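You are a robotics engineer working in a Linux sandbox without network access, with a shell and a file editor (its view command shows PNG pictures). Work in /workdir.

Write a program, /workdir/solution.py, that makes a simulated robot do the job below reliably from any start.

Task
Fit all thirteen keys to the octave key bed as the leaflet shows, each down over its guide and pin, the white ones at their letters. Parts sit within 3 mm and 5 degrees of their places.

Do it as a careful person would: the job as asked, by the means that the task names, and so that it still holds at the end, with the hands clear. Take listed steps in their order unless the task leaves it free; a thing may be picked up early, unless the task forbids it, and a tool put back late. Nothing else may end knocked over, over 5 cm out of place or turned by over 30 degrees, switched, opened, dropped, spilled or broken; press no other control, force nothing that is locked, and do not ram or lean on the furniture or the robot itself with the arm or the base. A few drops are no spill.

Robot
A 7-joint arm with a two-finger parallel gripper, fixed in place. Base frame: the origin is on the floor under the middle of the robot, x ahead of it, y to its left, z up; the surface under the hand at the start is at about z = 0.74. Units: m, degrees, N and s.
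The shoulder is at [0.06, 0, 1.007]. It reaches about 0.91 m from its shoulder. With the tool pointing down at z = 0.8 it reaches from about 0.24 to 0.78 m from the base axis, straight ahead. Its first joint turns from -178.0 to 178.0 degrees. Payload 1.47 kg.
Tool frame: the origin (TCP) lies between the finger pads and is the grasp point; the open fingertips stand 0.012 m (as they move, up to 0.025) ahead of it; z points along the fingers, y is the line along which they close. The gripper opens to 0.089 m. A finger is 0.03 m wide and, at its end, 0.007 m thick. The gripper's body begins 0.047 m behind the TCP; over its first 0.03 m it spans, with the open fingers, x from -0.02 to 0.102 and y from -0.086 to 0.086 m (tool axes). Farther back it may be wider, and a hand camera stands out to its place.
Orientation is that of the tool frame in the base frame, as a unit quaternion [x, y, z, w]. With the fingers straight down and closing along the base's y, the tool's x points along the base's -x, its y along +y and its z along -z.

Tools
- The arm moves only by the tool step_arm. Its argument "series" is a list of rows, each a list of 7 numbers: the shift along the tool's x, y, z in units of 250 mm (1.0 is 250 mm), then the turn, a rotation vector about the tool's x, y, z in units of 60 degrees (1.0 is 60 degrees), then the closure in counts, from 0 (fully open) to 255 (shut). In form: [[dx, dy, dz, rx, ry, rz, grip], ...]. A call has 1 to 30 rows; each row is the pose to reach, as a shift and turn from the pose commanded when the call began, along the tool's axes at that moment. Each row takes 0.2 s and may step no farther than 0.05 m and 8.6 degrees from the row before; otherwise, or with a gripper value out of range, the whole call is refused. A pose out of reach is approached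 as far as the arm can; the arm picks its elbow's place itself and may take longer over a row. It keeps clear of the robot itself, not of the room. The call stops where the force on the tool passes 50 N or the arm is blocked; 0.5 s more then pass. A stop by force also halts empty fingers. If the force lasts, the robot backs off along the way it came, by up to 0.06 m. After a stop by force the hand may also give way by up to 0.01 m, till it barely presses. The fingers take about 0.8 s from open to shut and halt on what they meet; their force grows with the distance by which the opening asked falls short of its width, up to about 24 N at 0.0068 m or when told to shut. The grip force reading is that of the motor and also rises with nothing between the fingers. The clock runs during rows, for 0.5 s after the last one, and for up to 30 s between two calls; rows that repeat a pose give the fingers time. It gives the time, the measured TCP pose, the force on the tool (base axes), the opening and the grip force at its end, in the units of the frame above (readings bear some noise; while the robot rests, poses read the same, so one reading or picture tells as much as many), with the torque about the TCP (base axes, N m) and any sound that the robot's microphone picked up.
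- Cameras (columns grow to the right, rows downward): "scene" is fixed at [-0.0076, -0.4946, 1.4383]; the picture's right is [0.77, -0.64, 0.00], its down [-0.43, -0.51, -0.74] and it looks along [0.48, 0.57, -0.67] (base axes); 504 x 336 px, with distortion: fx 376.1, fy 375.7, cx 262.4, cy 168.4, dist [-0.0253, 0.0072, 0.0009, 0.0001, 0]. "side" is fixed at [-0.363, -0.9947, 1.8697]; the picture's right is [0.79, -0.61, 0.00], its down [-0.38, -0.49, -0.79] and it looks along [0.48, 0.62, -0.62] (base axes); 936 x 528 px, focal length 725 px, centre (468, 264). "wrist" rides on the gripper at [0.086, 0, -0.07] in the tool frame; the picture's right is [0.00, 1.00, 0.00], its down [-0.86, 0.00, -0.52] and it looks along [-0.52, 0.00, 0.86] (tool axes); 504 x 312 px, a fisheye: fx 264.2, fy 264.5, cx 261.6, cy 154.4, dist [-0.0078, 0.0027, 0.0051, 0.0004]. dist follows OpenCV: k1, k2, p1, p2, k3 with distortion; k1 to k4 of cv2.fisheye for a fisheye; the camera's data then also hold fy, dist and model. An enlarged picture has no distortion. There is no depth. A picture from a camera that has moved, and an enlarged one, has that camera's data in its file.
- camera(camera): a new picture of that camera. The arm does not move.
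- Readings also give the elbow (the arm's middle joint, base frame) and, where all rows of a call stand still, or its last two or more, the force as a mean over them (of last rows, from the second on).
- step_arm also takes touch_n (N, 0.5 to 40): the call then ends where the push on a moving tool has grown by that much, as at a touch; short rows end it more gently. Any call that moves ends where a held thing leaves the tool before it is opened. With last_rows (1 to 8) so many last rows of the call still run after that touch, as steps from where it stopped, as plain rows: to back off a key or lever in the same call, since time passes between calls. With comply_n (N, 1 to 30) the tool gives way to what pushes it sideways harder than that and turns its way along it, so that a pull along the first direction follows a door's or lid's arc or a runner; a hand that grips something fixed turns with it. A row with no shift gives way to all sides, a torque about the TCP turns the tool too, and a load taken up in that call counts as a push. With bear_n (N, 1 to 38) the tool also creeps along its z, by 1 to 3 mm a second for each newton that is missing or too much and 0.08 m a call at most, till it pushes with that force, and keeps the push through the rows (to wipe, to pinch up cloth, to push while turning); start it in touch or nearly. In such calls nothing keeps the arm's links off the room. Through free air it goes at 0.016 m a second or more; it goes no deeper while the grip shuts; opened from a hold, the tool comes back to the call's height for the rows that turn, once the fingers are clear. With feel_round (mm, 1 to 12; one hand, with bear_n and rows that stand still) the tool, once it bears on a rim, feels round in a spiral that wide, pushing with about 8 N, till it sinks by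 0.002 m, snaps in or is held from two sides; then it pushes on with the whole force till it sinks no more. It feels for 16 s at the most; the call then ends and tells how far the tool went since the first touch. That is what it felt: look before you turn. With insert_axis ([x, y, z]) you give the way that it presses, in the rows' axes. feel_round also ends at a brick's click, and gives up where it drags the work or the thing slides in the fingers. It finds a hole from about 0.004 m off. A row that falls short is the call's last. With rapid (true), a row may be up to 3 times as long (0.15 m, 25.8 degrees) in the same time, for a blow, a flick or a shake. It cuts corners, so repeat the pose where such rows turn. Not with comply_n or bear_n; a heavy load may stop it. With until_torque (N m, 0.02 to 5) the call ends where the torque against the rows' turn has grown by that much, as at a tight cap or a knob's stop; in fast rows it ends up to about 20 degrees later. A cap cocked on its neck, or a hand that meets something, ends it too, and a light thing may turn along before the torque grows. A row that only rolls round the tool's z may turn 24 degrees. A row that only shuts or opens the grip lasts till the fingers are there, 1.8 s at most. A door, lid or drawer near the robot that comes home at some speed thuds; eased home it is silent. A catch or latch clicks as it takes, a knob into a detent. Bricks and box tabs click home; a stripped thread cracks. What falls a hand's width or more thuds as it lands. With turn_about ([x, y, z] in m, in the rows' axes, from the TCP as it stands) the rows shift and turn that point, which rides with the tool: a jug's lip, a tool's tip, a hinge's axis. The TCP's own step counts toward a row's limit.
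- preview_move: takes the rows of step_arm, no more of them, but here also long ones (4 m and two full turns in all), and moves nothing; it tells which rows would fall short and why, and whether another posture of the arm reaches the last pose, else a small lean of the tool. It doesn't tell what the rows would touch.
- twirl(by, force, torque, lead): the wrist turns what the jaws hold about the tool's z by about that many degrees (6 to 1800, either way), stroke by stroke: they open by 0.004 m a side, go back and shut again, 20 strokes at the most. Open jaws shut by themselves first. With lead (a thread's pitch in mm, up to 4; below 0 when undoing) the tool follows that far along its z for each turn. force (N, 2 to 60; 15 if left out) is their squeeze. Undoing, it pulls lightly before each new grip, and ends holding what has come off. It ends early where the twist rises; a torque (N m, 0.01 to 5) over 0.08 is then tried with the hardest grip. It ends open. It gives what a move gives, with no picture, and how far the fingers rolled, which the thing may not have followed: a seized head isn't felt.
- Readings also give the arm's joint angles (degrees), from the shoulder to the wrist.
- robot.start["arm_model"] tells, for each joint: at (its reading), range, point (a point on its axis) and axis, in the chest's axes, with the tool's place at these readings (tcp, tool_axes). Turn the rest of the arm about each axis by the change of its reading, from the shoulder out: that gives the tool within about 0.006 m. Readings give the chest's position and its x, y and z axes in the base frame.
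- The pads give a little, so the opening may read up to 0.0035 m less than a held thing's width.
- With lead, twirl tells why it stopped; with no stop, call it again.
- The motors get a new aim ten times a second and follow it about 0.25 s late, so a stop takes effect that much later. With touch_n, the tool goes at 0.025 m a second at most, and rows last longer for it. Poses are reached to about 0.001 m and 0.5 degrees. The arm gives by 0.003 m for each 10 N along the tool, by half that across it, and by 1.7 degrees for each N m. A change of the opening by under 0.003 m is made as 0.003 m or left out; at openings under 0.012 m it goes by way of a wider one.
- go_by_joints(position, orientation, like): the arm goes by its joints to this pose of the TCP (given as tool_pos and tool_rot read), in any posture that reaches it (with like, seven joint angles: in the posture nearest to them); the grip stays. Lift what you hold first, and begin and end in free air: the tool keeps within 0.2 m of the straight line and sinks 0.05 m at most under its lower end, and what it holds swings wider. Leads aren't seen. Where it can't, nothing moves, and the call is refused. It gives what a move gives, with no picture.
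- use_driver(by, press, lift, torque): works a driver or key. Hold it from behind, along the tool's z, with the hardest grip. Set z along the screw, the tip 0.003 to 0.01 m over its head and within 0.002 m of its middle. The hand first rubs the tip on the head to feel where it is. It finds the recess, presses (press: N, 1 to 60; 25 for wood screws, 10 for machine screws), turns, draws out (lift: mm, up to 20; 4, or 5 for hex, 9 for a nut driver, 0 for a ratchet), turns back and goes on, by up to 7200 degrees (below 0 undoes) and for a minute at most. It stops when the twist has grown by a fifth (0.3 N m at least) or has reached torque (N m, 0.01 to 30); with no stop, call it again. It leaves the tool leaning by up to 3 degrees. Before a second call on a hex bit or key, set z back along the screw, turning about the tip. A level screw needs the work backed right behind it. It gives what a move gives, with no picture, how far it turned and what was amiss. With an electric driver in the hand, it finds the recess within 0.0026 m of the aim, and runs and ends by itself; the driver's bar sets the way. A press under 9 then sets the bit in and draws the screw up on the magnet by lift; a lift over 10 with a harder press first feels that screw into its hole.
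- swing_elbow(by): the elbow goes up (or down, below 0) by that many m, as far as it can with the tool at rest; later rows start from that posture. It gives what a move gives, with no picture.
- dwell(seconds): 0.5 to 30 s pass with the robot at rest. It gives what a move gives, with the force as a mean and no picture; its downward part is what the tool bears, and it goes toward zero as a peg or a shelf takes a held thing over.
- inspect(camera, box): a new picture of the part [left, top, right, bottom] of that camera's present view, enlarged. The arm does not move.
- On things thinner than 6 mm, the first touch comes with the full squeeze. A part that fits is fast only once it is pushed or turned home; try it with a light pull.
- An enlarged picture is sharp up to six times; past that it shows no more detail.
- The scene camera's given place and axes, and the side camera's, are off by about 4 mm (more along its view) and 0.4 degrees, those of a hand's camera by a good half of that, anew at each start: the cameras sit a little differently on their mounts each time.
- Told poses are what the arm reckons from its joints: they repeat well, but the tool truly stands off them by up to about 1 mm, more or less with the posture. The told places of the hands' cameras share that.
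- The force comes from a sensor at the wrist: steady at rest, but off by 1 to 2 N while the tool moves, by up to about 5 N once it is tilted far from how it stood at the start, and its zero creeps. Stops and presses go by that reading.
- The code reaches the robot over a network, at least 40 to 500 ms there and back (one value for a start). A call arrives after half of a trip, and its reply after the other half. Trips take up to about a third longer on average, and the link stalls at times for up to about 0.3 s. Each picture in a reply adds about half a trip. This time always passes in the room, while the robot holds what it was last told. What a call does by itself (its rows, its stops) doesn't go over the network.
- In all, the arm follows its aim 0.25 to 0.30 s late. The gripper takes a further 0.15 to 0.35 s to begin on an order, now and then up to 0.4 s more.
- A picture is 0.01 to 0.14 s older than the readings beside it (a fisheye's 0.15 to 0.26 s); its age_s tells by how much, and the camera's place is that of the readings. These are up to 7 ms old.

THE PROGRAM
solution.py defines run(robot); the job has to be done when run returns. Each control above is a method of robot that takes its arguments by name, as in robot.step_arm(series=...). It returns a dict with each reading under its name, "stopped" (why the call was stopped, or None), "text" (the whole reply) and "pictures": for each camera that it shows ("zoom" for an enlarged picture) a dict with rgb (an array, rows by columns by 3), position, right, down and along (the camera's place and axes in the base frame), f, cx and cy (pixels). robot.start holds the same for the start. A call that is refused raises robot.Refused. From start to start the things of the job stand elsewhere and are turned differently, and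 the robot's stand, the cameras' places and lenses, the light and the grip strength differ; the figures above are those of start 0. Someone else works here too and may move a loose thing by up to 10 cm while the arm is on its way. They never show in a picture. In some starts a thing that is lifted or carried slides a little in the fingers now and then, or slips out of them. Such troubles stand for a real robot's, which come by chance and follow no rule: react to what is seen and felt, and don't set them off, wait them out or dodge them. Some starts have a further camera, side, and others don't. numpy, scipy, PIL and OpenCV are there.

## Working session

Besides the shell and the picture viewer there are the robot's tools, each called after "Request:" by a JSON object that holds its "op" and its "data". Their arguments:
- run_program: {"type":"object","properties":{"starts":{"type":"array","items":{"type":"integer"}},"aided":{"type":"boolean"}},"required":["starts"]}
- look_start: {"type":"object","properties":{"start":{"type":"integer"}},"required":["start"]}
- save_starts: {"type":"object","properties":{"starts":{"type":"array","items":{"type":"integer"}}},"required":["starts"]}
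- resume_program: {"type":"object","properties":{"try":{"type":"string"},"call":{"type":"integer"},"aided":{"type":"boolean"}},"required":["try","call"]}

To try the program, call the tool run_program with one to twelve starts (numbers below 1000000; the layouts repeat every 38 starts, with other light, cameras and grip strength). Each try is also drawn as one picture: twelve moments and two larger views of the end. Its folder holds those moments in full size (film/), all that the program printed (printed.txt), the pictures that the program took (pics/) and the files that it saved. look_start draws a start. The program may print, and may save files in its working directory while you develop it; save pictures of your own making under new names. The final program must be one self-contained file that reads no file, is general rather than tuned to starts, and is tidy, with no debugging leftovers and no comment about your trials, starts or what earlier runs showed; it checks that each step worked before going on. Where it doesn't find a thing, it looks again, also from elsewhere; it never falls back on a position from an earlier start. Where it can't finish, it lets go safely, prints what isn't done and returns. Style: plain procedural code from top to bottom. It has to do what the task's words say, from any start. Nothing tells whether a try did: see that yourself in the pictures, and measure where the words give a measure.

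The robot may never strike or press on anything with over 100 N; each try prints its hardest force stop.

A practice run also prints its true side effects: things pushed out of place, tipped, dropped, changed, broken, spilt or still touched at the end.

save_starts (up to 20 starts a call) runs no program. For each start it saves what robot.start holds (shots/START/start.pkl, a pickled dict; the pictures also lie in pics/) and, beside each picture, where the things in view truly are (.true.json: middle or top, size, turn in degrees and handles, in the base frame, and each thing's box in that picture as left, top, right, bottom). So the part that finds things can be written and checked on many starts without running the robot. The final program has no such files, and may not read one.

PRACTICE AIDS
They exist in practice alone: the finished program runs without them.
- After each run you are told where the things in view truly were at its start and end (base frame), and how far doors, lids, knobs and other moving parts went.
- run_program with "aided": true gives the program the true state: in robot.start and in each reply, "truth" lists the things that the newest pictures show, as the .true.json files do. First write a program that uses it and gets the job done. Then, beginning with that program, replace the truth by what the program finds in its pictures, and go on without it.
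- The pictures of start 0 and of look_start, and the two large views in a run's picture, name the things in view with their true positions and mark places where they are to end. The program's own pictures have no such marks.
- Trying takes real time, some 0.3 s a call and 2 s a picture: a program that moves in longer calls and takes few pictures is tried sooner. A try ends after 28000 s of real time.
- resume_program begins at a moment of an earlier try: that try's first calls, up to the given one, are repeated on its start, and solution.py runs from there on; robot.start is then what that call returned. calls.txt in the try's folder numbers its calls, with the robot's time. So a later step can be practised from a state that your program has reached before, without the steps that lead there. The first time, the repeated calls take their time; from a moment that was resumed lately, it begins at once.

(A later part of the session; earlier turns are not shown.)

```bash
cd /workdir; sed -n 520,905p solution.py
```

```text
        pose = pose @ twist(change)
    support = np.mean((abs(offset - rates @ change) < 0.75) & (weight > 0.15))
    return pose, float(support), len(rows)


def level_twists(across, along, angle, step, radius):
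    """Twists in a thing's own x-y plane; one turn step moves a point at that radius by one step."""
    flat = grid(spread(across, step), spread(along, step), spread(angle, np.degrees(step / radius)))
    return np.c_[flat[:, :2], np.zeros((len(flat), 3)), flat[:, 2]]


ON_TABLE = (10, 10, 0.5, 0.1, 0.1, 5)


# ---------------------------------------------------------------- finding the bed, the leaflet and the wall

def rotated(image, angle):
    middle = (len(image) - 1) / 2
    matrix = cv2.getRotationMatrix2D((middle, middle), float(angle), 1)
    return cv2.warpAffine(image, matrix, image.shape[::-1], borderMode=cv2.BORDER_REPLICATE)


def rolled(image, rows, columns):
    return np.roll(image, (-rows, -columns), (0, 1))


def redness(colour):
    return colour[..., 0] - colour[..., 1] - np.maximum(colour[..., 1] - colour[..., 2], 0)


def felt_place(view):
    """The middle of the largest patch of red felt in the picture, or None."""
    image, valid, points = top_view(view, (350, 100), 900, FELT_Z, 4)
    red = cv2.morphologyEx(np.uint8(valid & (redness(image) > 0.42)), cv2.MORPH_OPEN, np.ones((5, 5)))
    count, labels, stats, _ = cv2.connectedComponentsWithStats(red)
    patches = [(stats[i, cv2.CC_STAT_AREA] * 16, points[labels == i].mean(0)) for i in range(1, count)]
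    patches = [(area, middle) for area, middle in patches
               if 5000 < area < 45000 and 150 < norm(middle[:2] - SHOULDER[:2]) < 760]
    return max(patches, key=lambda patch: patch[0])[1] if patches else None


def find_bed(view, near, within):
    """The bed's pose, at any turn and within that distance of a point, or None."""
    steps = level_twists(within, within, 0, 4, 110)
    guesses = [search(view, BED, on_table(*near[:2], angle), steps, 4, joined([])) for angle in range(0, 360, 3)]
    best = max(guesses, key=lambda guess: guess[1])[0]
    fits = [fit_bed(view, best @ turn("z", quarter), 8) for quarter in (0, 90, 180, 270)]
    pose, support = max(fits, key=lambda fit: fit[1])
    return pose if support > 0.6 else None


def fit_bed(view, pose, within):
    solids = joined([view["held"]] + [placed_at(pose @ seat["pose"], seat["model"]["solids"])
                                      for seat in world["fitted"]])
    if within > 3:
        pose, _ = search(view, BED, pose, level_twists(within, within, 3, 1.6, 110), 1.6, solids)
    pose, _ = search(view, BED, pose, level_twists(2, 2, 0.8, 0.5, 110), 0.5, solids)
    freedom = (5, 5, world["doubt"], 0.12, 0.12, 2)
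    reaches = (4, 3, 2, 1.5, 1.25) if world["doubt"] > 1 else (2, 1.5, 1.25)
    pose, support, count = refine(view, BED, pose, freedom, solids, reaches)
    return pose, support * (count > 80)


def table_frame():
    """A frame at the bed whose x points across the table, away from the robot."""
    bed = world["bed"]
    yaw = heading(bed[:, 0])
    return on_table(*bed[:2, 3], yaw + 90 * round((heading(bed[:3, 3] - SHOULDER) - yaw) / 90))


def find_leaflet(views):
    """The leaflet's pose, from its two rows of four dark pictures on white, or None."""
    frame = table_frame()
    places = grid(np.arange(110, 420, 10), spread(260, 10), (0,))
    best = (0.0, None)
    for angle in spread(33, 3):
        spots = apply(turn("z", angle - 90), LEAFLET["spots"])
        total, count = np.zeros((len(places), 8)), np.zeros((len(places), 8))
        for view in views:
            at = pixels(view, apply(frame, places[:, None] + spots))
            light = sample(cv2.GaussianBlur(view["log"][..., 1:].mean(-1), (0, 0), 1.2), at).reshape(-1, 8, 10)
            seen = in_frame(view["lens"], at).reshape(-1, 8, 10).all(-1)
            contrast = np.sort(light[..., 4:], -1)[..., 1] - light[..., :4].mean(-1)
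            total += seen * np.clip(contrast, -0.3, 0.3)
            count += seen
        score = (total / np.maximum(count, 1)).sum(1)
        if score.max() > best[0]:
            best = score.max(), frame @ shift(*places[np.argmax(score)]) @ turn("z", angle - 90)
    score, pose = best
    if score < 0.8:
        return None
    fits = []
    for panel in (-1, 0, 1):
        fitted, votes = pose @ shift(100 * panel), 0.0
        for view in views:
            trial = fitted
            for within, angle, step in ((20, 6, 4), (6, 2, 1.5)):
                twists = level_twists(within, within, angle, step, 200)
                trial, _ = search(view, LEAFLET, trial, twists, step, joined([]))
            trial, support, count = refine(view, LEAFLET, trial, (5, 5, 0.5, 0.1, 0.1, 1), joined([]))
            votes += (support - 0.4) * count
            if support > 0.5 and count > 90:
                fitted = trial
        fits.append((votes, fitted))
    return max(fits, key=lambda fit: fit[0])[1]


def find_wall(views):
    """The wall along the table's left side, where the wood's warm colour ends, as a solid, or None."""
    frame = table_frame()
    along, offsets = np.arange(-150, 260, 8), np.arange(100, 640, 2)
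    best = (0.0, None)
    for angle in spread(21, 0.75):
        line = frame @ turn("z", angle)
        points = apply(line, grid(offsets, along, (0,))[:, [1, 0, 2]])
        total, count = np.zeros(len(offsets)), np.zeros(len(offsets))
        for view in views:
            spots = pixels(view, points).reshape(len(offsets), len(along), 2)
            colour, seen = sample(view["log"], spots), in_frame(view["lens"], spots)
            warmth = cv2.blur(colour[..., 0] - colour[..., 2], (1, 3))
            drop = np.minimum(rolled(warmth, -2, 0), rolled(warmth, -12, 0)) - np.maximum(
                rolled(warmth, 2, 0), rolled(warmth, 25, 0))
            seen &= rolled(seen, -12, 0) & rolled(seen, 25, 0)
            total += (np.tanh(drop / 0.4) * seen).sum(1)
            count += seen.sum(1)
        score = (total / np.maximum(count, len(along)))[12:-25]
        if score.max() > best[0]:
            best = score.max(), line @ shift(0, offsets[12 + np.argmax(score)])
    return placed_at(best[1], box(-2000, 2000, 0, 500, -800, 2000)) if best[0] > 0.2 else None


# ---------------------------------------------------------------- finding keys

def bar_guesses(view):
    """Long light and dark bars on the table: (is light, x, y, heading of the bar)."""
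    camera = view["camera"]
    height = camera[2, 3] - world["table"]
    lens = view["lens"]
    ray = camera[:3, :3] @ ((lens["rgb"].shape[1] / 2 - lens["cx"]) / lens["f"],
                            (lens["rgb"].shape[0] / 2 - lens["cy"]) / lens["f"], 1)
    centre = camera[:3, 3] - ray * height / min(ray[2], -0.3)
    image, valid, points = top_view(view, centre, min(0.95 * height, 420), 18, 2)
    found = []
    dull = cv2.GaussianBlur(dullness(image), (0, 0), 1)
    for light, channel, third in ((True, image[..., 2], 21), (False, dull, 13)):
        channel = np.where(valid, channel, np.median(channel[valid])).astype(np.float32)
        scores = []
        for angle in range(0, 180, 4):
            strip = cv2.blur(rotated(channel, -angle), (3, third))
            flanks = [np.min([rolled(strip, 0, s * k) for k in (7, 9, 11)], 0) for s in (-1, 1)]
            ridge = strip - np.maximum(*flanks)
            parts = [rolled(ridge, k * third, 0) for k in (-1, 0, 1)]
            ends = strip - np.maximum(rolled(strip, 2 * third + 6, 0), rolled(strip, -2 * third - 6, 0))
            scores.append(rotated(np.min(parts, 0) + 0.2 * np.mean(parts, 0) + 0.2 * np.clip(ends, -1, 1), angle))
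        score, angles = np.max(scores, 0) * valid, np.argmax(scores, 0) * 4
        for _ in range(14):
            at = np.unravel_index(np.argmax(score), score.shape)
            if score[at] < 0.22:
                break
            found.append((light, *points[at][:2], angles[at]))
            local = apply(inv(on_table(*points[at][:2], angles[at])), points)
            score[(abs(local[..., 0]) < 3.2 * third) & (abs(local[..., 1]) < 15)] = 0
    return found


def dot_colour(view, pose):
    """The colour of a white key's dot, relative to the white beside it."""
    dot = colours(view, apply(pose, grid((-3, 0, 3), (-65, -62, -59), (KEY_HEIGHT,))))
    white = colours(view, apply(pose, grid((-8.3, 8.3), (-71.5, -69.5, -54, -52), (KEY_HEIGHT,))))
    return np.median(dot, 0) / np.maximum(np.median(white, 0), 1)


def dot_misfits(view, pose):
    colour = dot_colour(view, pose)
    units = np.array(DOT_COLOURS) / norm(DOT_COLOURS, axis=1, keepdims=True)
    return norm(units - colour / (norm(colour) + 1e-9), axis=1)


def hidden_in(view, points):
    return blocked(points, view["camera"][:3, 3], view["hand"]) | ~in_frame(view["lens"], pixels(view, points))


def dullness(colour):
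    """High for black, even where it shines, and low for wood, even in a shadow; from the log of a colour."""
    return colour[..., 2] - 1.6 * colour[..., 0]


def looks_right(view, model, pose):
    """Whether the colours at a fitted key are those of that key."""
    if model is SHARP:
        strips = [grid((x,), spread(48, 8), (15,)) for x in (-24, 24)] + [grid((-4, 0, 4), (y,), (15,)) for y in (-70, 70)]
        strips = [strip[~hidden_in(view, strip)] for strip in (apply(pose, strip) for strip in strips)]
        strips = [apply(pose, grid((0,), spread(36, 6), (25,)))] + [strip for strip in strips if len(strip) > 2]
        key, *around = [dullness(np.log(np.median(colours(view, strip), 0) + 15)) for strip in strips]
        return sum(key - side > 0.32 for side in around) >= max(2, len(around) - 1)
    misfits, head = dot_misfits(view, pose), apply(pose, grid((-6, 6), (-68, -56), (KEY_HEIGHT,)))
    return hidden_in(view, head).any() or misfits[model["white"]] < min(misfits.min() + 1e-6, 0.25)


def hole_seen(view, model, pose):
    """The share of the rim of the key's pin hole that the picture bears out; a half where it is hidden."""
    rim = model | {"edges": model["rim"], "outer_only": None}
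    _, support, count = refine(view, rim, pose, (0.3, 0.5, 0.01, 0.01, 0.01, 0.01), joined([]), (1.5, 1.25))
    return support if count else 0.5


def fit_key(view, model, pose, within, solids, both_ends=True):
    """Fit a key that stands on the table near that pose: (pose, score)."""
    if within > 4:
        pose, _ = search(view, model, pose, level_twists(min(within, 9), within, 5, 1.8, 60), 1.8, solids)
    pose, _ = search(view, model, pose, level_twists(2.4, 2.4, 1.8, 0.6, 60), 0.6, solids)
    pose, support, count = refine(view, model, pose, ON_TABLE, solids, (2, 1.5, 1.25))
    whole = not hidden_in(view, apply(pose, [(0, s * model["half_length"], 15) for s in (-1, 1)])).any()
    return pose, support * (whole or not both_ends) * looks_right(view, model, pose)


def lies_free(model, pose, solids, give):
    skin, core = apply(pose, model["skin"]), apply(pose, model["core"])
    return min(gap(skin, solids).min(), gap(core, solids).min() - 4, skin[:, 2].min() - world["table"]) > -give


def keys_in(view):
    """The keys that stand upright on the table in this picture, and the bars that are no such keys."""
    fixed = joined([placed_at(world[name], model["solids"])
                    for name, model in (("bed", BED), ("leaflet", LEAFLET)) if world[name] is not None])
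    found, odd = [], []
    for light, x, y, angle in bar_guesses(view):
        middle = np.array([[x, y, world["table"] + 18]])
        if gap(middle, fixed)[0] < 2 or blocked(middle, view["camera"][:3, 3], fixed)[0]:
            continue
        fits = []
        for yaw in (angle - 90, angle + 90):
            pose, models = on_table(x, y, yaw), [SHARP]
            if light:
                rough = [search(view, WHITES[i], pose @ shift(-WHITES[i]["hole"][0]),
                                level_twists(4, 26, 4, 2, 60), 2, fixed) for i in (0, 1, 2, 7)]
                pose = max(rough, key=lambda fit: fit[1])[0]
                misfits = dot_misfits(view, pose)
                models = [model for model, misfit in zip(WHITES, misfits) if misfit < min(misfits.min() + 0.04, 0.3)]
            fits += [(model, *fit_key(view, model, pose, 5 if light else 22, fixed)) for model in models]
        model, pose, score = max(fits, key=lambda fit: fit[2], default=(None, None, 0))
        if score > (0.6 if light else 0.5) and lies_free(model, pose, fixed, 1.5):
            found.append({"model": model, "pose": pose, "score": score})
        else:
            odd.append((light, middle[0]))
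    return found, odd


# ---------------------------------------------------------------- finding a key that has fallen

def faces_hit(eye, rays, solids):
    """For each ray from the eye, the number of the face of the solids that it meets first, or -1."""
    planes = solids.transpose(1, 0, 2)
    rates = planes[..., :3] @ rays.T + 1e-12
    depths = -(planes[..., :3] @ eye + planes[..., 3])[..., None] / rates
    entries = np.where(rates < 0, depths, 0.0)
    hits = np.where(entries.max(0) < np.where(rates > 0, depths, np.inf).min(0), entries.max(0), np.inf)
    first = hits.argmin(0), np.arange(len(rays))
    return np.where(np.isfinite(hits[first]), 6 * first[0] + entries.argmax(0)[first], -1)


def straight_edges(view, solids):
    """The long edges in an enlarged picture that no known thing explains, each as the rays to its two ends."""
    lens, ends = view["lens"], np.zeros((0, 2, 2))
    for channel in (0, 2):
        image = np.uint8(np.clip(88 * (view["log"][..., channel] - 2.7), 0, 255))
        lines = cv2.createLineSegmentDetector(cv2.LSD_REFINE_STD, 0.6, 0.7, 1.5).detect(image)[0]
        if lines is not None:
            ends = np.concatenate([ends, lines.reshape(-1, 2, 2)])
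    ends = ends[norm(ends[:, 0] - ends[:, 1], axis=1) > lens["f"] / 17]
    flat = (ends - (lens["cx"], lens["cy"])) / lens["f"]
    rays = np.concatenate([flat, np.ones((len(flat), 2, 1))], -1) @ view["camera"][:3, :3].T
    normals = np.cross(rays[:, :1], rays[:, 1:])
    middles = rays[:, :1] + np.linspace(0.1, 0.9, 7)[:, None] * (rays[:, 1:] - rays[:, :1])
    sides = [faces_hit(view["camera"][:3, 3], (middles + aside * normals / norm(normals, axis=-1, keepdims=True))
                       .reshape(-1, 3), joined([solids, view["hand"]])) for aside in (-0.005, 0.005)]
    return rays[(sides[0] != sides[1]).reshape(-1, 7).mean(1) < 0.7]


def cut_rays(view, rays, other_view, other_rays):
    """Where the rays of each edge meet the plane through each edge of another picture, and that plane's normal."""
    eye, normals = view["camera"][:3, 3], np.cross(other_rays[:, 0], other_rays[:, 1])
    normals /= norm(normals, axis=1, keepdims=True)
    depth = (normals @ (other_view["camera"][:3, 3] - eye))[:, None] / (
        np.einsum("aek,bk->abe", rays, normals) + 1e-9)
    return eye + depth[..., None] * rays[:, None], normals


def lines_in_the_air(views, solids):
    """Straight edges that the pictures agree on and that belong to no known thing, the plainest first."""
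    edges = [(view, straight_edges(view, solids)) for view in views]
    lines = [view["camera"][:3, 3] + rays * (world["table"] + height - view["camera"][2, 3]) / rays[..., 2:]
             for view, rays in edges for height in (12, 20, 31)]
    for first, second in itertools.combinations(edges, 2):
        (ends, normals), (other_ends, other_normals) = cut_rays(*first, *second), cut_rays(*second, *first)
        way = ends[:, :, 1] - ends[:, :, 0]
        shares = np.einsum("abek,abk->abe", other_ends.swapaxes(0, 1) - ends[:, :, :1], way) / (
            (way * way).sum(-1, keepdims=True) + 1e-9)
        ends = ends[:, :, :1] + np.clip(np.sort(shares), 0, 1)[..., None] * way[:, :, None]
        lines.append(ends[abs(other_normals @ normals.T) < 0.975])
    lines = np.concatenate([np.zeros((0, 2, 3))] + lines)
    lengths, heights = norm(lines[:, 1] - lines[:, 0], axis=1), lines[..., 2] - world["table"]
    lines = lines[(lengths > 18) & (lengths < 155) & (heights.min(1) > 0) & (heights.mean(1) > 6) & (heights.max(1) < 160)]
    if not len(lines):
        return []
    points = lines[:, :1] + np.linspace(0.05, 0.95, 12)[:, None] * (lines[:, 1:] - lines[:, :1])
    gaps = gap(points.reshape(-1, 3), solids).reshape(len(lines), -1)
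    strengths = []
    for view in views:
        spots = pixels(view, points)
        normal = (spots[:, -1:] - spots[:, :1])[..., ::-1] * (-1, 1)
        strengths.append(edge_strength(view, spots, normal / (norm(normal, axis=-1, keepdims=True) + 1e-9), 1.0).mean(1))
    scores = np.sort(strengths, 0)[:-1].mean(0) ** 2 * norm(lines[:, 1] - lines[:, 0], axis=1) ** 0.5
    scores *= (gaps.min(1) > -1.5) & (np.median(gaps, 1) > 1.5)
    chosen = []
    while scores.max() > 0.15 and len(chosen) < 8:
        start, end = lines[np.argmax(scores)]
        chosen.append((start, end))
        scores[norm(np.cross(lines - start, (end - start) / norm(end - start)), axis=-1).max(1) < 4] = 0
    return chosen


def poses_along(views, model, start, end, solids):
    """Scored poses of a key, at every roll and either way round, that have one of their long edges on this line."""
    way = end - start
    line = (shift(*(start + end) / 2) @ turn("z", heading(way) - 90)
            @ turn("x", np.degrees(np.arcsin(way[2] / norm(way)))))
    middle = model["corners"].mean(0)
    twists = np.array([(-x, y, middle[2] - z, 0, 0, 0) for x, z in model["rails"] for y in spread(12, 2)])
    for flip, roll, along in itertools.product((0, 180), range(0, 360, 15),
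                                               spread(model["half_length"] - norm(way) / 2, 24)):
        pose = line @ turn("z", flip) @ turn("y", roll) @ shift(*(0, along, 0) - middle)
        pose, score = search(views, model, pose, twists, 1.5, joined([]))
        if lies_free(model, pose, solids, 6):
            yield score, pose


def may_be_white(view, points, solids):
    """Whether the picture is neither as dark as a sharp nor as red as the felt at most of these points."""
    points = points[~hidden_in(view, points) & ~blocked(points, view["camera"][:3, 3], solids)]
    if len(points) < 4:
        return True
    colour = np.log(colours(view, points) + 15)
    return np.mean((redness(colour) < 0.35) & (colour[:, 1] > np.median(view["log"][..., 1]) - 0.7)) > 0.5


def find_fallen(views, model, hunches=()):
    """The best fit of a key that may lie in any way and on anything: (score, pose)."""
    solids, middle = things(), shift(*model["corners"].mean(0))
    guesses, fits = list(hunches), []
    lines = lines_in_the_air(views, solids)
    tops = [start for start, end in lines if min(start[2], end[2]) > world["table"] + 2 * model["half_length"] - 8]
    for start, end in lines + [(np.r_[top[:2], world["table"]], top) for top in tops[:2]]:
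        scored = sorted(poses_along(views, model, start, end, solids), key=lambda guess: -guess[0])
        guesses += [pose for _, pose in scored[:4]]

    def settle(pose):
        for twists in (grid(spread(2, 1), spread(8, 1), spread(2, 1), (0,), spread(9, 3), (0,)),
                       grid(spread(2, 1), (0,), spread(2, 1), spread(3, 1), (0,), spread(3, 1))):
            pose, _ = search(views, model, pose, twists, 1.0, solids)
        pose, _, _ = refine(views, model, pose, (4, 4, 4, 3, 8, 3), solids, (6, 5, 4, 3))
        each = [refine(view, model, pose, (0.7, 0.7, 0.7, 0.2, 0.2, 0.2), solids)[1:] for view in views]
        support = sum(share * count for share, count in each) / max(sum(count for _, count in each), 55 * len(views))
        white = sum(may_be_white(view, apply(pose, model["core"]), solids) for view in views) > 0.6 * len(views)
        fits.append((support * lies_free(model, pose, solids, 4) * (white or model is SHARP), pose))

    for pose in guesses:
        settle(pose)
    if fits:
        best = max(fits, key=lambda fit: fit[0])[1]
        for flip, roll in itertools.product((0, 180), (0, 90, 180, 270)):
            settle(best @ middle @ turn("z", flip) @ turn("y", roll) @ inv(middle))
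    return max(fits, key=lambda fit: fit[0], default=(0.0, None))


# ---------------------------------------------------------------- moving the arm

def call(control, **arguments):
    try:
        reply = getattr(world["robot"], control)(**arguments)
    except world["robot"].Refused as refusal:
        raise Trouble(f"{control} was refused: {refusal}") from refusal
    if "tool_pos" in reply:
        world["reading"] = reply
    return reply
```

```bash
cd /workdir; cat src/p3_arm.py src/p4_survey.py
```

```text
# ---------------------------------------------------------------- moving the arm

def call(control, **arguments):
    world["calls"] = world.get("calls", 0) + 1  #DBG
    try:
        reply = getattr(world["robot"], control)(**arguments)
    except world["robot"].Refused as refusal:
        raise Trouble(f"{control} was refused: {refusal}") from refusal
    if "tool_pos" in reply:
        world["reading"] = reply
    return reply


def tool_now():
    pose = shift(*np.array(world["reading"]["tool_pos"]) * 1000)
    pose[:3, :3] = Rotation.from_quat(world["reading"]["tool_rot"]).as_matrix()
    return pose


def between(start, end, share):
    return start @ twist(untwist(inv(start) @ end) * share)


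def follow(path, rest=1, **options):
    """Send the tool through these poses; returns whether it went all the way."""
    path = list(path) + [path[-1]] * rest
    for first in range(0, len(path), 30):
        part, start = path[first:first + 30], world["aim"]
        rows = [untwist(inv(start) @ pose) / (250, 250, 250, 60, 60, 60) for pose in part]
        reply = call("step_arm", series=[[*map(float, row), world["closure"]] for row in rows], **options)
        miss = untwist(inv(part[-1]) @ tool_now())
        log("follow", len(part), options, "miss", miss, "q", reply["joint angles"], "F", reply["contact_force"], reply["ft_torque"], "op", reply["opening"], reply["stopped"] or "", level=1 if reply["stopped"] or norm(miss) > 2 else 2)  #DBG
        if set(reply) - _LOG["keys"]: log("TEXT", {k: reply[k] for k in set(reply) - _LOG["keys"]})  #DBG
        arrived = not reply["stopped"] and norm(miss[:3]) < 6 and norm(miss[3:]) < 3
        world["aim"] = part[-1] if arrived else tool_now()
        if "as much as was asked" in (reply["stopped"] or ""):
            way = (part[-1] - start)[:3, 3]
            world["aim"] = between(start, part[-1], (tool_now() - start)[:3, 3] @ way / (way @ way + 1e-9))
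        if world["held"] and (opening_now() < 6 or "left the" in (reply["stopped"] or "")):
            back = (start - tool_now())[:3, 3]
            place = shift(*back * min(0.5, 40 / (norm(back) + 1))) @ tool_now() @ world["held"]["pose"]
            world["lost"], world["held"] = {"model": world["held"]["model"], "pose": place, "fell": True}, None
            raise Trouble("the key slipped out of the fingers")
        if not arrived:
            return False
    return True


def straight(goal, step=45.0, rest=1, **options):
    way = untwist(inv(world["aim"]) @ goal)
    count = int(max(norm(way[:3]) / step, norm(way[3:]) / 8)) + 1
    return follow([between(world["aim"], goal, (i + 1) / count) for i in range(count)], rest, **options)


def set_opening(opening):
    world["closure"] = int(np.clip(round((FULL_OPENING - opening) / 0.348), 0, 255))


def move_fingers(opening):
    set_opening(opening)
    follow([world["aim"]], 2)


def to_polar(pose):
    """Radius and azimuth about the shoulder, height, two angles of lean, and the spin about the tool's axis."""
    offset = pose[:3, 3] - SHOULDER
    local = turn("z", -heading(offset)) @ pose @ turn("x", 180)
    lean = np.array([-local[1, 2], local[0, 2]])
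    lean *= np.degrees(np.arctan2(norm(lean), local[2, 2])) / (norm(lean) + 1e-12)
    spin = heading((twist(np.r_[0, 0, 0, -lean, 0]) @ local)[:, 0])
    return np.r_[norm(offset[:2]), heading(offset), pose[2, 3], lean, spin]


def from_polar(polar):
    radius, azimuth, height, lean_x, lean_y, spin = polar
    return (shift(*SHOULDER[:2]) @ turn("z", azimuth) @ shift(radius, 0, height)
            @ twist((0, 0, 0, lean_x, lean_y, 0)) @ turn("z", spin) @ turn("x", 180))


def wrist_of(pose):
    """The wrist's centre, from the shoulder."""
    back = pose[:3, 3] - WRIST_BACK * pose[:3, 2] - SHOULDER
    across = back - (back @ pose[:3, 2]) * pose[:3, 2]
    return back - WRIST_SIDE * across / (norm(across) + 1e-9)


def elbow_of(wrist):
    span = norm(wrist)
    along = min((span ** 2 + UPPER_ARM ** 2 - (ARM_SPAN - UPPER_ARM) ** 2) / (2 * span), UPPER_ARM)
    up = (0, 0, span ** 2) - wrist * wrist[2]
    return wrist * along / span + up / norm(up) * np.sqrt(max(UPPER_ARM ** 2 - along ** 2, 0))


def in_reach(pose, spare=12.0):
    """Whether the arm gets there, with the hand well bent against the forearm so that the wrist need not flip."""
    wrist = wrist_of(pose)
    if not (115 < norm(wrist) < ARM_SPAN - spare and norm(wrist[:2]) > 90 and norm((pose[:3, 3] - SHOULDER)[:2]) > 150):
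        return False
    outward = wrist[:2] / norm(wrist[:2])
    forearm, hand = (heading((way[:2] @ outward, way[2])) for way in (wrist - elbow_of(wrist), pose[:3, 2]))
    return forearm - hand > 20 + 0.65 * spare


def forearm_points(pose):
    wrist = wrist_of(pose)
    return SHOULDER + np.linspace(wrist, elbow_of(wrist), 8)


def tall_things():
    leaflet = [] if world["leaflet"] is None else [placed_at(world["leaflet"], LEAFLET["solids"])]
    return joined(leaflet + ([] if world["wall"] is None else [world["wall"]]))


def room_for(pose, points, solids):
    """The least gap between the hand's points and the solids or the table; wall and leaflet count 12 mm nearer."""
    points, tall = apply(pose, points), tall_things()
    low = points[points[:, 2] < world["table"] + 175]
    return min(gap(low, solids).min(initial=99), points[:, 2].min() - world["table"] - world["headroom"],
               gap(points, tall).min() - 12, gap(forearm_points(pose), tall).min() - 55)


def carried_points():
    points = hand_points(FULL_OPENING - 0.348 * world["closure"] if not world["held"] else opening_now())
    if world["held"]:
        points = np.vstack([points, apply(world["held"]["pose"], world["held"]["model"]["skin"])])
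    return points


def polar_path(corners):
    path = []
    for start, end in zip(corners, corners[1:]):
        change = end - start
        length = norm((change[0], np.radians(change[1]) * max(start[0], end[0]), change[2]))
        angle = max(abs(change[1] + change[5]), abs(change[1]) / 2) + norm(change[3:5])
        count = int(max(length / 42, angle / 7.5)) + 1
        if length + angle > 0.01:
            path += [from_polar(start + change * (i + 1) / count) for i in range(count)]
    return path


def tool_at(joints):
    arm = world["arm"]
    pose = np.eye(4)
    for angle, point, axis in zip(np.subtract(joints, arm["at"]), 1000 * np.array(arm["point"]), np.array(arm["axis"])):
        pose = pose @ shift(*point) @ twist(np.r_[0, 0, 0, angle * axis]) @ shift(*-point)
    tool = shift(*1000 * np.array(arm["tcp"]))
    tool[:3, :3] = np.transpose(arm["tool_axes"])
    return shift(z=SHOULDER[2]) @ pose @ tool


def upright_posture(joints):
    """Joint angles for the same pose of the tool, with the elbow as nearly over the arm as the wrist allows."""
    here, limits = tool_at(joints), 0.95 * np.transpose(world["arm"]["range"])

    def misses(trial):
        return np.r_[untwist(inv(here) @ tool_at(trial)) * (1, 1, 1, 4, 4, 4), 0.01 * trial[2]]

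    guess = (heading(wrist_of(here)), 0, 0, joints[3], 0, 60, joints[6])
    fit = least_squares(misses, np.clip(guess, *limits), bounds=limits, max_nfev=30)
    return fit.x if fit.cost < 1 else joints


def mend_posture():
    """Bring the elbow back over the arm when it has wandered to a side, if the hand has room meanwhile."""
    aim = world["aim"]
    sunk = (SHOULDER + elbow_of(wrist_of(aim)))[2] - 1000 * world["reading"]["elbow"][2]
    if sunk > 45:
        before = world["reading"]["joint angles"]  #DBG
        call("swing_elbow", by=float(sunk / 1000))
        log("posture swing", sunk, before, world["reading"]["joint angles"], untwist(inv(aim) @ tool_now()), world["reading"]["stopped"])  #DBG
    joints = np.array(world["reading"]["joint angles"])
    posture = upright_posture(joints) if abs(joints[2]) > 25 else joints
    if abs(joints[2]) - abs(posture[2]) < 15:
        return
    way = [aim @ inv(tool_at(joints)) @ tool_at(joints + share * (posture - joints)) for share in np.arange(1, 6) / 6]
    swerve = max(norm((pose - aim)[:3, 3]) for pose in way)
    room = min(room_for(pose, carried_points(), things(thin=True)) for pose in way)
    log("posture?", joints, posture, swerve, room)  #DBG
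    if swerve < 150 and room > 15 + 0.3 * swerve:
        with contextlib.suppress(Trouble):
            call("go_by_joints", position=(aim[:3, 3] / 1000).tolist(), like=posture.tolist(),
                 orientation=Rotation.from_matrix(aim[:3, :3]).as_quat().tolist())
        log("posture", world["reading"]["joint angles"], untwist(inv(aim) @ tool_now()), world["reading"]["stopped"])  #DBG


def free_path(goal):
    """Poses that lead to the goal round the leaflet and along the wall, without winding the wrist up."""
    start, end = to_polar(world["aim"]), to_polar(goal)
    wrist_turn = -world["reading"]["joint angles"][6]
    start[5] = wrist_turn + wrap(start[5] - wrist_turn)
    nearest = start[5] + wrap(end[5] - start[5])
    if abs(nearest) < 188 and abs(nearest - start[5]) < 45:
        end[5] = nearest
    points, solids = carried_points(), things(thin=True)
    needed = min(12.0, room_for(world["aim"], points, solids) - 1, room_for(goal, points, solids) - 1)
    routes = [[start, end]]
    for height, pull in itertools.product((0, 40, 120), (0, 70, 160, 280)):
        corners = [start.copy(), start.copy(), end.copy(), end.copy()]
        for corner in corners:
            corner[2] = max(start[2], end[2]) + height
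        for corner in corners[1:3]:
            corner[0] = min(corner[0], max(max(start[0], end[0]) - pull, 300))
        routes += [[start, *corners, end], [start, *corners[1:3], end]]
    for route in routes:
        path = polar_path(route) or [goal]
        if all(in_reach(pose, 4) and room_for(pose, points, solids) >= needed for pose in path[:-1]):
            log("travel", to_polar(goal), len(route), len(path))  #DBG
            return path
    raise Trouble("no free way for the hand")


def travel(goal):
    """Go to a pose in free air. A wide swing is made in legs, as it takes the elbow aside."""
    mend_posture()
    path = free_path(goal)
    while path:
        swings = [abs(wrap(heading(wrist_of(pose)) - heading(wrist_of(world["aim"])))) for pose in path]
        count = next((i + 1 for i, swing in enumerate(swings) if swing > 35), len(path)) if max(swings) > 50 else len(path)
        leg, path = path[:count], path[count:]
        if not follow(leg, 2):
            near = not world["reading"]["stopped"] and norm((tool_now() - leg[-1])[:3, 3]) < 25
            if not (near and straight(leg[-1], rest=3)):
                raise Trouble("the arm did not get where it was sent")
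        if path:
            mend_posture()
    log("  miss", untwist(inv(goal) @ tool_now()), world["reading"]["joint angles"])  #DBG
    world["aim"] = between(world["aim"], tool_now(), 0.3)


def rise(height):
    """Go straight up, or as nearly so as the arm's reach allows."""
    goal = shift(z=height) @ world["aim"]
    while not in_reach(goal, 5) and to_polar(goal)[0] > 400:
        goal = from_polar(to_polar(goal) - (3, 0, 0, 0, 0, 0))
    straight(goal, 25)


# ---------------------------------------------------------------- looking

def hand_view(picture):
    """The tool's readings are noisy, so the camera's told place on the hand is a mean over the pictures."""
    world["mounts"].append(untwist(inv(tool_now()) @ told_pose(picture)))
    if len(world["mounts"]) < 25:
        world["mount"] = twist(np.mean(world["mounts"], 0))
    return make_view(picture)


def wide_look():
    return hand_view(call("camera", camera="wrist")["pictures"]["wrist"])


def close_look(points=None):
    """An enlarged picture of the hand camera: of these points, or of the middle of its view."""
    lens = world["lens"]
    size = np.array(lens["rgb"].shape[1::-1])
    low, high = np.array([lens["cx"] - 127, 2]), np.array([lens["cx"] + 127, 250])
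    if points is not None:
        spots = project(lens, apply(inv(tool_now() @ world["mount"] @ world["eye"]), points))
        low, high = np.clip(spots.min(0) - 8, (60, 0), size - 120), np.clip(spots.max(0) + 8, 120, size - (60, 0))
    corners = [int(value) for value in (*low, *np.maximum(high, low + 40))]
    return hand_view(call("inspect", camera="wrist", box=corners)["pictures"]["zoom"])


def viewpoint(target, distance, spin=0.0, pitch=31.0, roll=0.0):
    """A free pose that has the target a little over the middle of the picture, as near the wish as can be."""
    points, solids = carried_points(), things(thin=True)
    azimuth = heading(target - SHOULDER)
    changes = grid((0, -30, 30, -60, 60, -90, 90), (0, -15, 15, -30, 30), (0, -15, 15, -30, 30), (0, -40, 40))
    for change in sorted(changes, key=lambda change: norm(change * (0.4, 1, 1, 0.4))):
        pose = (shift(*target) @ turn("z", azimuth + spin + change[0]) @ turn("x", 180 + roll + change[2])
                @ turn("y", pitch + change[1]))
        sight = (pose @ world["mount"] @ turn("x", 7))[:3, 2]
        pose = shift(*(-sight * (distance + change[3]))) @ pose @ shift(*-world["mount"][:3, 3])
        wrist = wrist_of(pose)
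        if (in_reach(pose, 20) and norm(wrist) > 220 and norm(wrist[:2]) > 175 and abs(heading(wrist)) < 115
                and abs(to_polar(pose)[5]) < 160 and room_for(pose, points, solids) > 25):
            return pose
    return None


def look_from(target, distance, spin=0.0, pitch=31.0, roll=0.0):
    """Bring the camera to a viewpoint, if there is one that it can get to."""
    pose = viewpoint(np.array(target, float), distance, spin, pitch, roll)
    if pose is None:
        return False
    try:
        travel(pose)
    except Trouble as trouble:
        log("look_from", trouble)  #DBG
        return False
    return True


# ---------------------------------------------------------------- getting to know the table

SURE, LIKELY = 0.65, 0.55


def locate_bed():
    """Find the felt in the scene picture, or else with the hand camera, and then the bed from above."""
    hints = [felt_place(make_view(world["robot"].start["pictures"]["scene"], False))]
    for azimuth in (None, 20, -15, 55):
        if azimuth is not None and look_from(apply(turn("z", azimuth), (430, 0, world["table"])), 480):
            hints = [felt_place(wide_look())]
        if hints[0] is None or not look_from(hints[0], 440):
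            continue
        view = close_look()
        world["bed"] = find_bed(view, hints[0], 40)
        keep("bed", view, [(BED, world["bed"], joined([]))] if world["bed"] is not None else [])  #DBG
        if world["bed"] is not None:
            return
    raise Trouble("the key bed was not found")


def locate_leaflet_and_wall():
    """Until the leaflet is found, the hand stays higher than its top."""
    frame, views = table_frame(), []
    for ahead, aside in ((190, -150), (190, 110), (260, 0), (90, 0)):
        place = apply(frame, (ahead, aside, 0))
        if look_from(place, 500, wrap(heading(frame[:, 0]) - heading(place - SHOULDER)), 42):
            views.append(wide_look())
        if len(views) > 1:
            world["leaflet"], world["wall"] = find_leaflet(views), find_wall(views)
        if world["leaflet"] is not None:
            break
    world["headroom"] = 0.0
    for view in views: keep("leaflet", view, [(LEAFLET, world["leaflet"], joined([]))] if world["leaflet"] is not None else [])  #DBG
    log("leaflet", world["leaflet"] is not None and untwist(world["leaflet"] @ shift(0, 96.5)), "wall", world["wall"] is not None and world["wall"][0, 2])  #DBG


def calibrate():
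    """Find how the hand camera truly sits, and the table's height, from pictures of the bed."""
    sightings = []
    for spin, pitch, roll in ((0, 52, 0), (-75, 5, 0), (-30, 25, 24), (0, 5, 0), (30, 25, -24), (75, 5, 0), (100, 35, 0)):
        if not look_from(world["bed"][:3, 3] + (0, 0, 25), 290, spin, pitch, roll):
            continue
        view = close_look(apply(world["bed"], BED["corners"]))
        pose, support = fit_bed(view, world["bed"], 12)
        pose, support, count = refine(view, BED, pose, (5, 5, 5, 2, 2, 2), joined([]), (2, 1.5, 1.25, 1.25))
        log("calibration view", support, count, untwist(inv(world["bed"]) @ pose))  #DBG
        keep("calib", view, [(BED, pose, joined([]))])  #DBG
        if support > 0.7 and count > 150:
            sightings.append((view["told"], apply(inv(view["camera"]) @ pose, BED["corners"])))
    if len(sightings) < 4:
        raise Trouble("the key bed was not seen well enough")

    def bed_at(values):
        return world["bed"] @ twist(values[6:])

    def misses(values):
        corners = apply(bed_at(values), BED["corners"])
        seen = [apply(told @ twist(values[:6]), points) - corners for told, points in sightings]
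        return np.r_[np.ravel(seen) / 0.5, values[:6] / (4, 4, 4, 0.4, 0.4, 0.4)]

    values = least_squares(misses, np.zeros(12), loss="soft_l1").x
    log("eye", values[:6], "bed", untwist(bed_at(values)), "rms", 0.5 * np.sqrt(np.mean(misses(values)[:-6].reshape(-1, 24) ** 2, 1)))  #DBG
    world["eye"], world["bed"], world["doubt"] = twist(values[:6]), bed_at(values), 0.5
    world["table"] = world["bed"][2, 3]


def refind_bed():
    """Find the bed anew, after it was not where it had been."""
    pose = find_bed(close_look(), world["bed"][:3, 3], 120) if look_from(world["bed"][:3, 3], 440) else None
    if pose is None:
        raise Trouble("the key bed was not found")
    world["bed"] = pose
    if look_from(pose[:3, 3], 290):
        world["bed"] = fit_bed(close_look(), pose, 6)[0]
    world["bed_lost"] = False


def is_fitted(seat):
    return any(seat is other for other in world["fitted"])


def still_to_take(model):
    """How many keys of this kind are neither fitted nor held."""
    taken = [thing for thing in world["fitted"] + [world["held"]] if thing and thing["model"] is model]
    return sum(seat["model"] is model for seat in SEATS) - len(taken)


def loose_keys(model):
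    return [key for key in world["loose"] if key["model"] is model]


def is_missing(model):
    return len(loose_keys(model)) < still_to_take(model)


def forget(key):
    world["loose"] = [other for other in world["loose"] if other is not key]


def forget_keys_at(model, pose):
    """Take the keys of this kind that are listed along that pose off the list."""
    for key in loose_keys(model):
        apart = apply(inv(pose) @ key["pose"], model["corners"].mean(0)) - model["corners"].mean(0)
        if norm(apart * (1, 0.5, 1)) < 11 and abs(key["pose"][:3, 1] @ pose[:3, 1]) > 0.97:
            forget(key)


def is_gone(view, key):
    """Whether the picture shows all of the key's place, and no key there."""
    corners, solids = apply(key["pose"], key["model"]["corners"]), things(key)
    if not in_frame(view["lens"], pixels(view, corners)).all() or blocked(
            corners, view["camera"][:3, 3], joined([view["hand"], view["held"]])).any():
        return False
    _, support, count = refine(view, key["model"], key["pose"], (2, 2, 2, 1, 1, 1), solids, (5, 3, 2, 1.5, 1.25))
    log("gone?", key["model"]["name"], support, count, level=2 if support > 0.6 else 1)  #DBG
    return count > 60 and support < 0.4


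def overlap(key, other):
    return gap(apply(key["pose"], key["model"]["skin"] * (0.5, 1, 0.7) + (0, 0, 2)),
               placed_at(other["pose"], other["model"]["solids"])).min() < -0.5 or norm(
        (key["pose"] - other["pose"])[:3, 3]) < 8


def note_keys(view):
    """Bring the list of loose keys up to date with this picture."""
    world["loose"] = [key for key in world["loose"] if not is_gone(view, key)]
    found, odd = keys_in(view)
    found = [key for key in found if still_to_take(key["model"])]
    keep("keys", view, [(key["model"], key["pose"], joined([])) for key in found])  #DBG
    for key in found:
        rivals = [old for old in world["loose"] if overlap(key, old) or old["model"] is key["model"] is not SHARP]
        if not any(overlap(key, old) and (old["round"] == world["round"] or not is_upright(old["pose"]))
                   and old["score"] > key["score"] for old in rivals):
            for old in rivals:
                forget(old)
            world["loose"].append(key | {"round": world["round"]})
    world["ground"] += [key["pose"][:2, 3] for key in found if key["model"] is not SHARP]
    world["odd"] += odd
    log("keys", [(k["model"]["name"], round(k["score"], 2), *np.round(k["pose"][:2, 3]).astype(int).tolist(), round(heading(k["pose"][:, 0]))) for k in found])  #DBG


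def look_over(place):
    set_opening(FULL_OPENING)
    if look_from(place, 400, wrap(heading(table_frame()[:, 0]) - heading(place - SHOULDER))):
        note_keys(close_look())


def survey(at_least=0):
    """Look over the table, place by place and each time a little elsewhere, until all keys are accounted for."""
    aside = turn("z", 137 * world["round"])[:2, 0] * 50 * (world["round"] > 0)
    world["round"], world["odd"] = world["round"] + 1, []
    places = np.array([(-130, -230), (140, -240), (140, 240), (-130, 230), (-190, 0), (270, 300), (270, -300),
                       (0, -330), (0, 330), (110, 0), (-270, -180), (-270, 180)]) + aside
    for count, place in enumerate(apply(table_frame(), np.c_[places, np.zeros(len(places))])):
        if (count < at_least or any(map(is_missing, WHITES + [SHARP]))) and norm((place - SHOULDER)[:2]) > 170:
            look_over(place)


def look_round(lost, place):
    """Look at a place from several sides for a key that lies there in any way: (score, pose)."""
    set_opening(FULL_OPENING)
    model = lost["model"]
    hunches = [world["bed"] @ seat["pose"] for seat in SEATS if seat["model"] is model and not is_fitted(seat)][:1]
    hunches.append(lost["pose"])
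    for _ in range(2):
        place = np.r_[place[:2], world["table"] + 20]
        views = [close_look() for pitch, roll in ((45, 0), (25, 28), (0, 0), (25, -28))
                 if look_from(place, 330, 0, pitch, roll)]
        score, pose = find_fallen(views, model, hunches)
        for view in views: keep("fallen", view, [(model, pose, things())] if pose is not None else [])  #DBG
        log("NOTE look round", model["name"], len(views), score, pose is not None and untwist(pose))  #DBG
        if score < 0.4 or (score > SURE and norm((pose[:3, 3] - place)[:2]) < 70):
            break
        place, hunches = pose[:3, 3], hunches + [pose]
    return score, pose


def note_fallen(model, pose):
    """List a key that was found again: as fitted where it sits in the seat that is due, and else as loose."""
    seat = next(seat for seat in SEATS if seat["model"] is model and not is_fitted(seat))
    off = apply(inv(world["bed"] @ seat["pose"]) @ pose, model["corners"]) - model["corners"]
    if abs(off[:, :2]).max() < 3 and off[:, 2].max() < 9:
        world["fitted"].append(seat)
        return
    if abs(lowest(model, pose) - world["table"]) < 4 and pose[2, 2] > 0.995:
        pose = on_table(*pose[:2, 3], heading(pose[:, 0]))
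    forget_keys_at(model, pose)
    world["loose"].append({"model": model, "pose": pose, "score": 1.0, "round": world["round"]})


def look_for(lost):
    """Find a key that is not where it was: first nearby, then all over the table."""
    model, place = lost["model"], np.r_[lost["pose"][:2, 3], world["table"]]
    world["round"] += 1
    rise(max(0.0, world["table"] + 190 - world["aim"][2, 3]))
    if not lost.get("fell"):
        look_over(place)
        if lost.get("denied"):
            forget_keys_at(model, lost["pose"])
        if not is_missing(model):
            return
    best, seen = look_round(lost, place), [place]
    if best[0] < SURE:
        survey()
        if best[0] > LIKELY:
            forget_keys_at(model, best[1])
        odd = [spot for light, spot in world["odd"] if light == (model is not SHARP)
               and on_known_table(spot[None], 120)[0] and gap(spot[None], things())[0] > 12]
        for spot in sorted(odd + [world["bed"][:3, 3]], key=lambda spot: norm(spot - place)):
            if is_missing(model) and best[0] < SURE and len(seen) < 6 and min(norm(spot - seen, axis=1)) > 60:
                best = max(best, look_round(lost, spot), key=lambda fit: fit[0])
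                seen.append(spot)
    if best[0] > (LIKELY if is_missing(model) else SURE):
        note_fallen(model, best[1])
```

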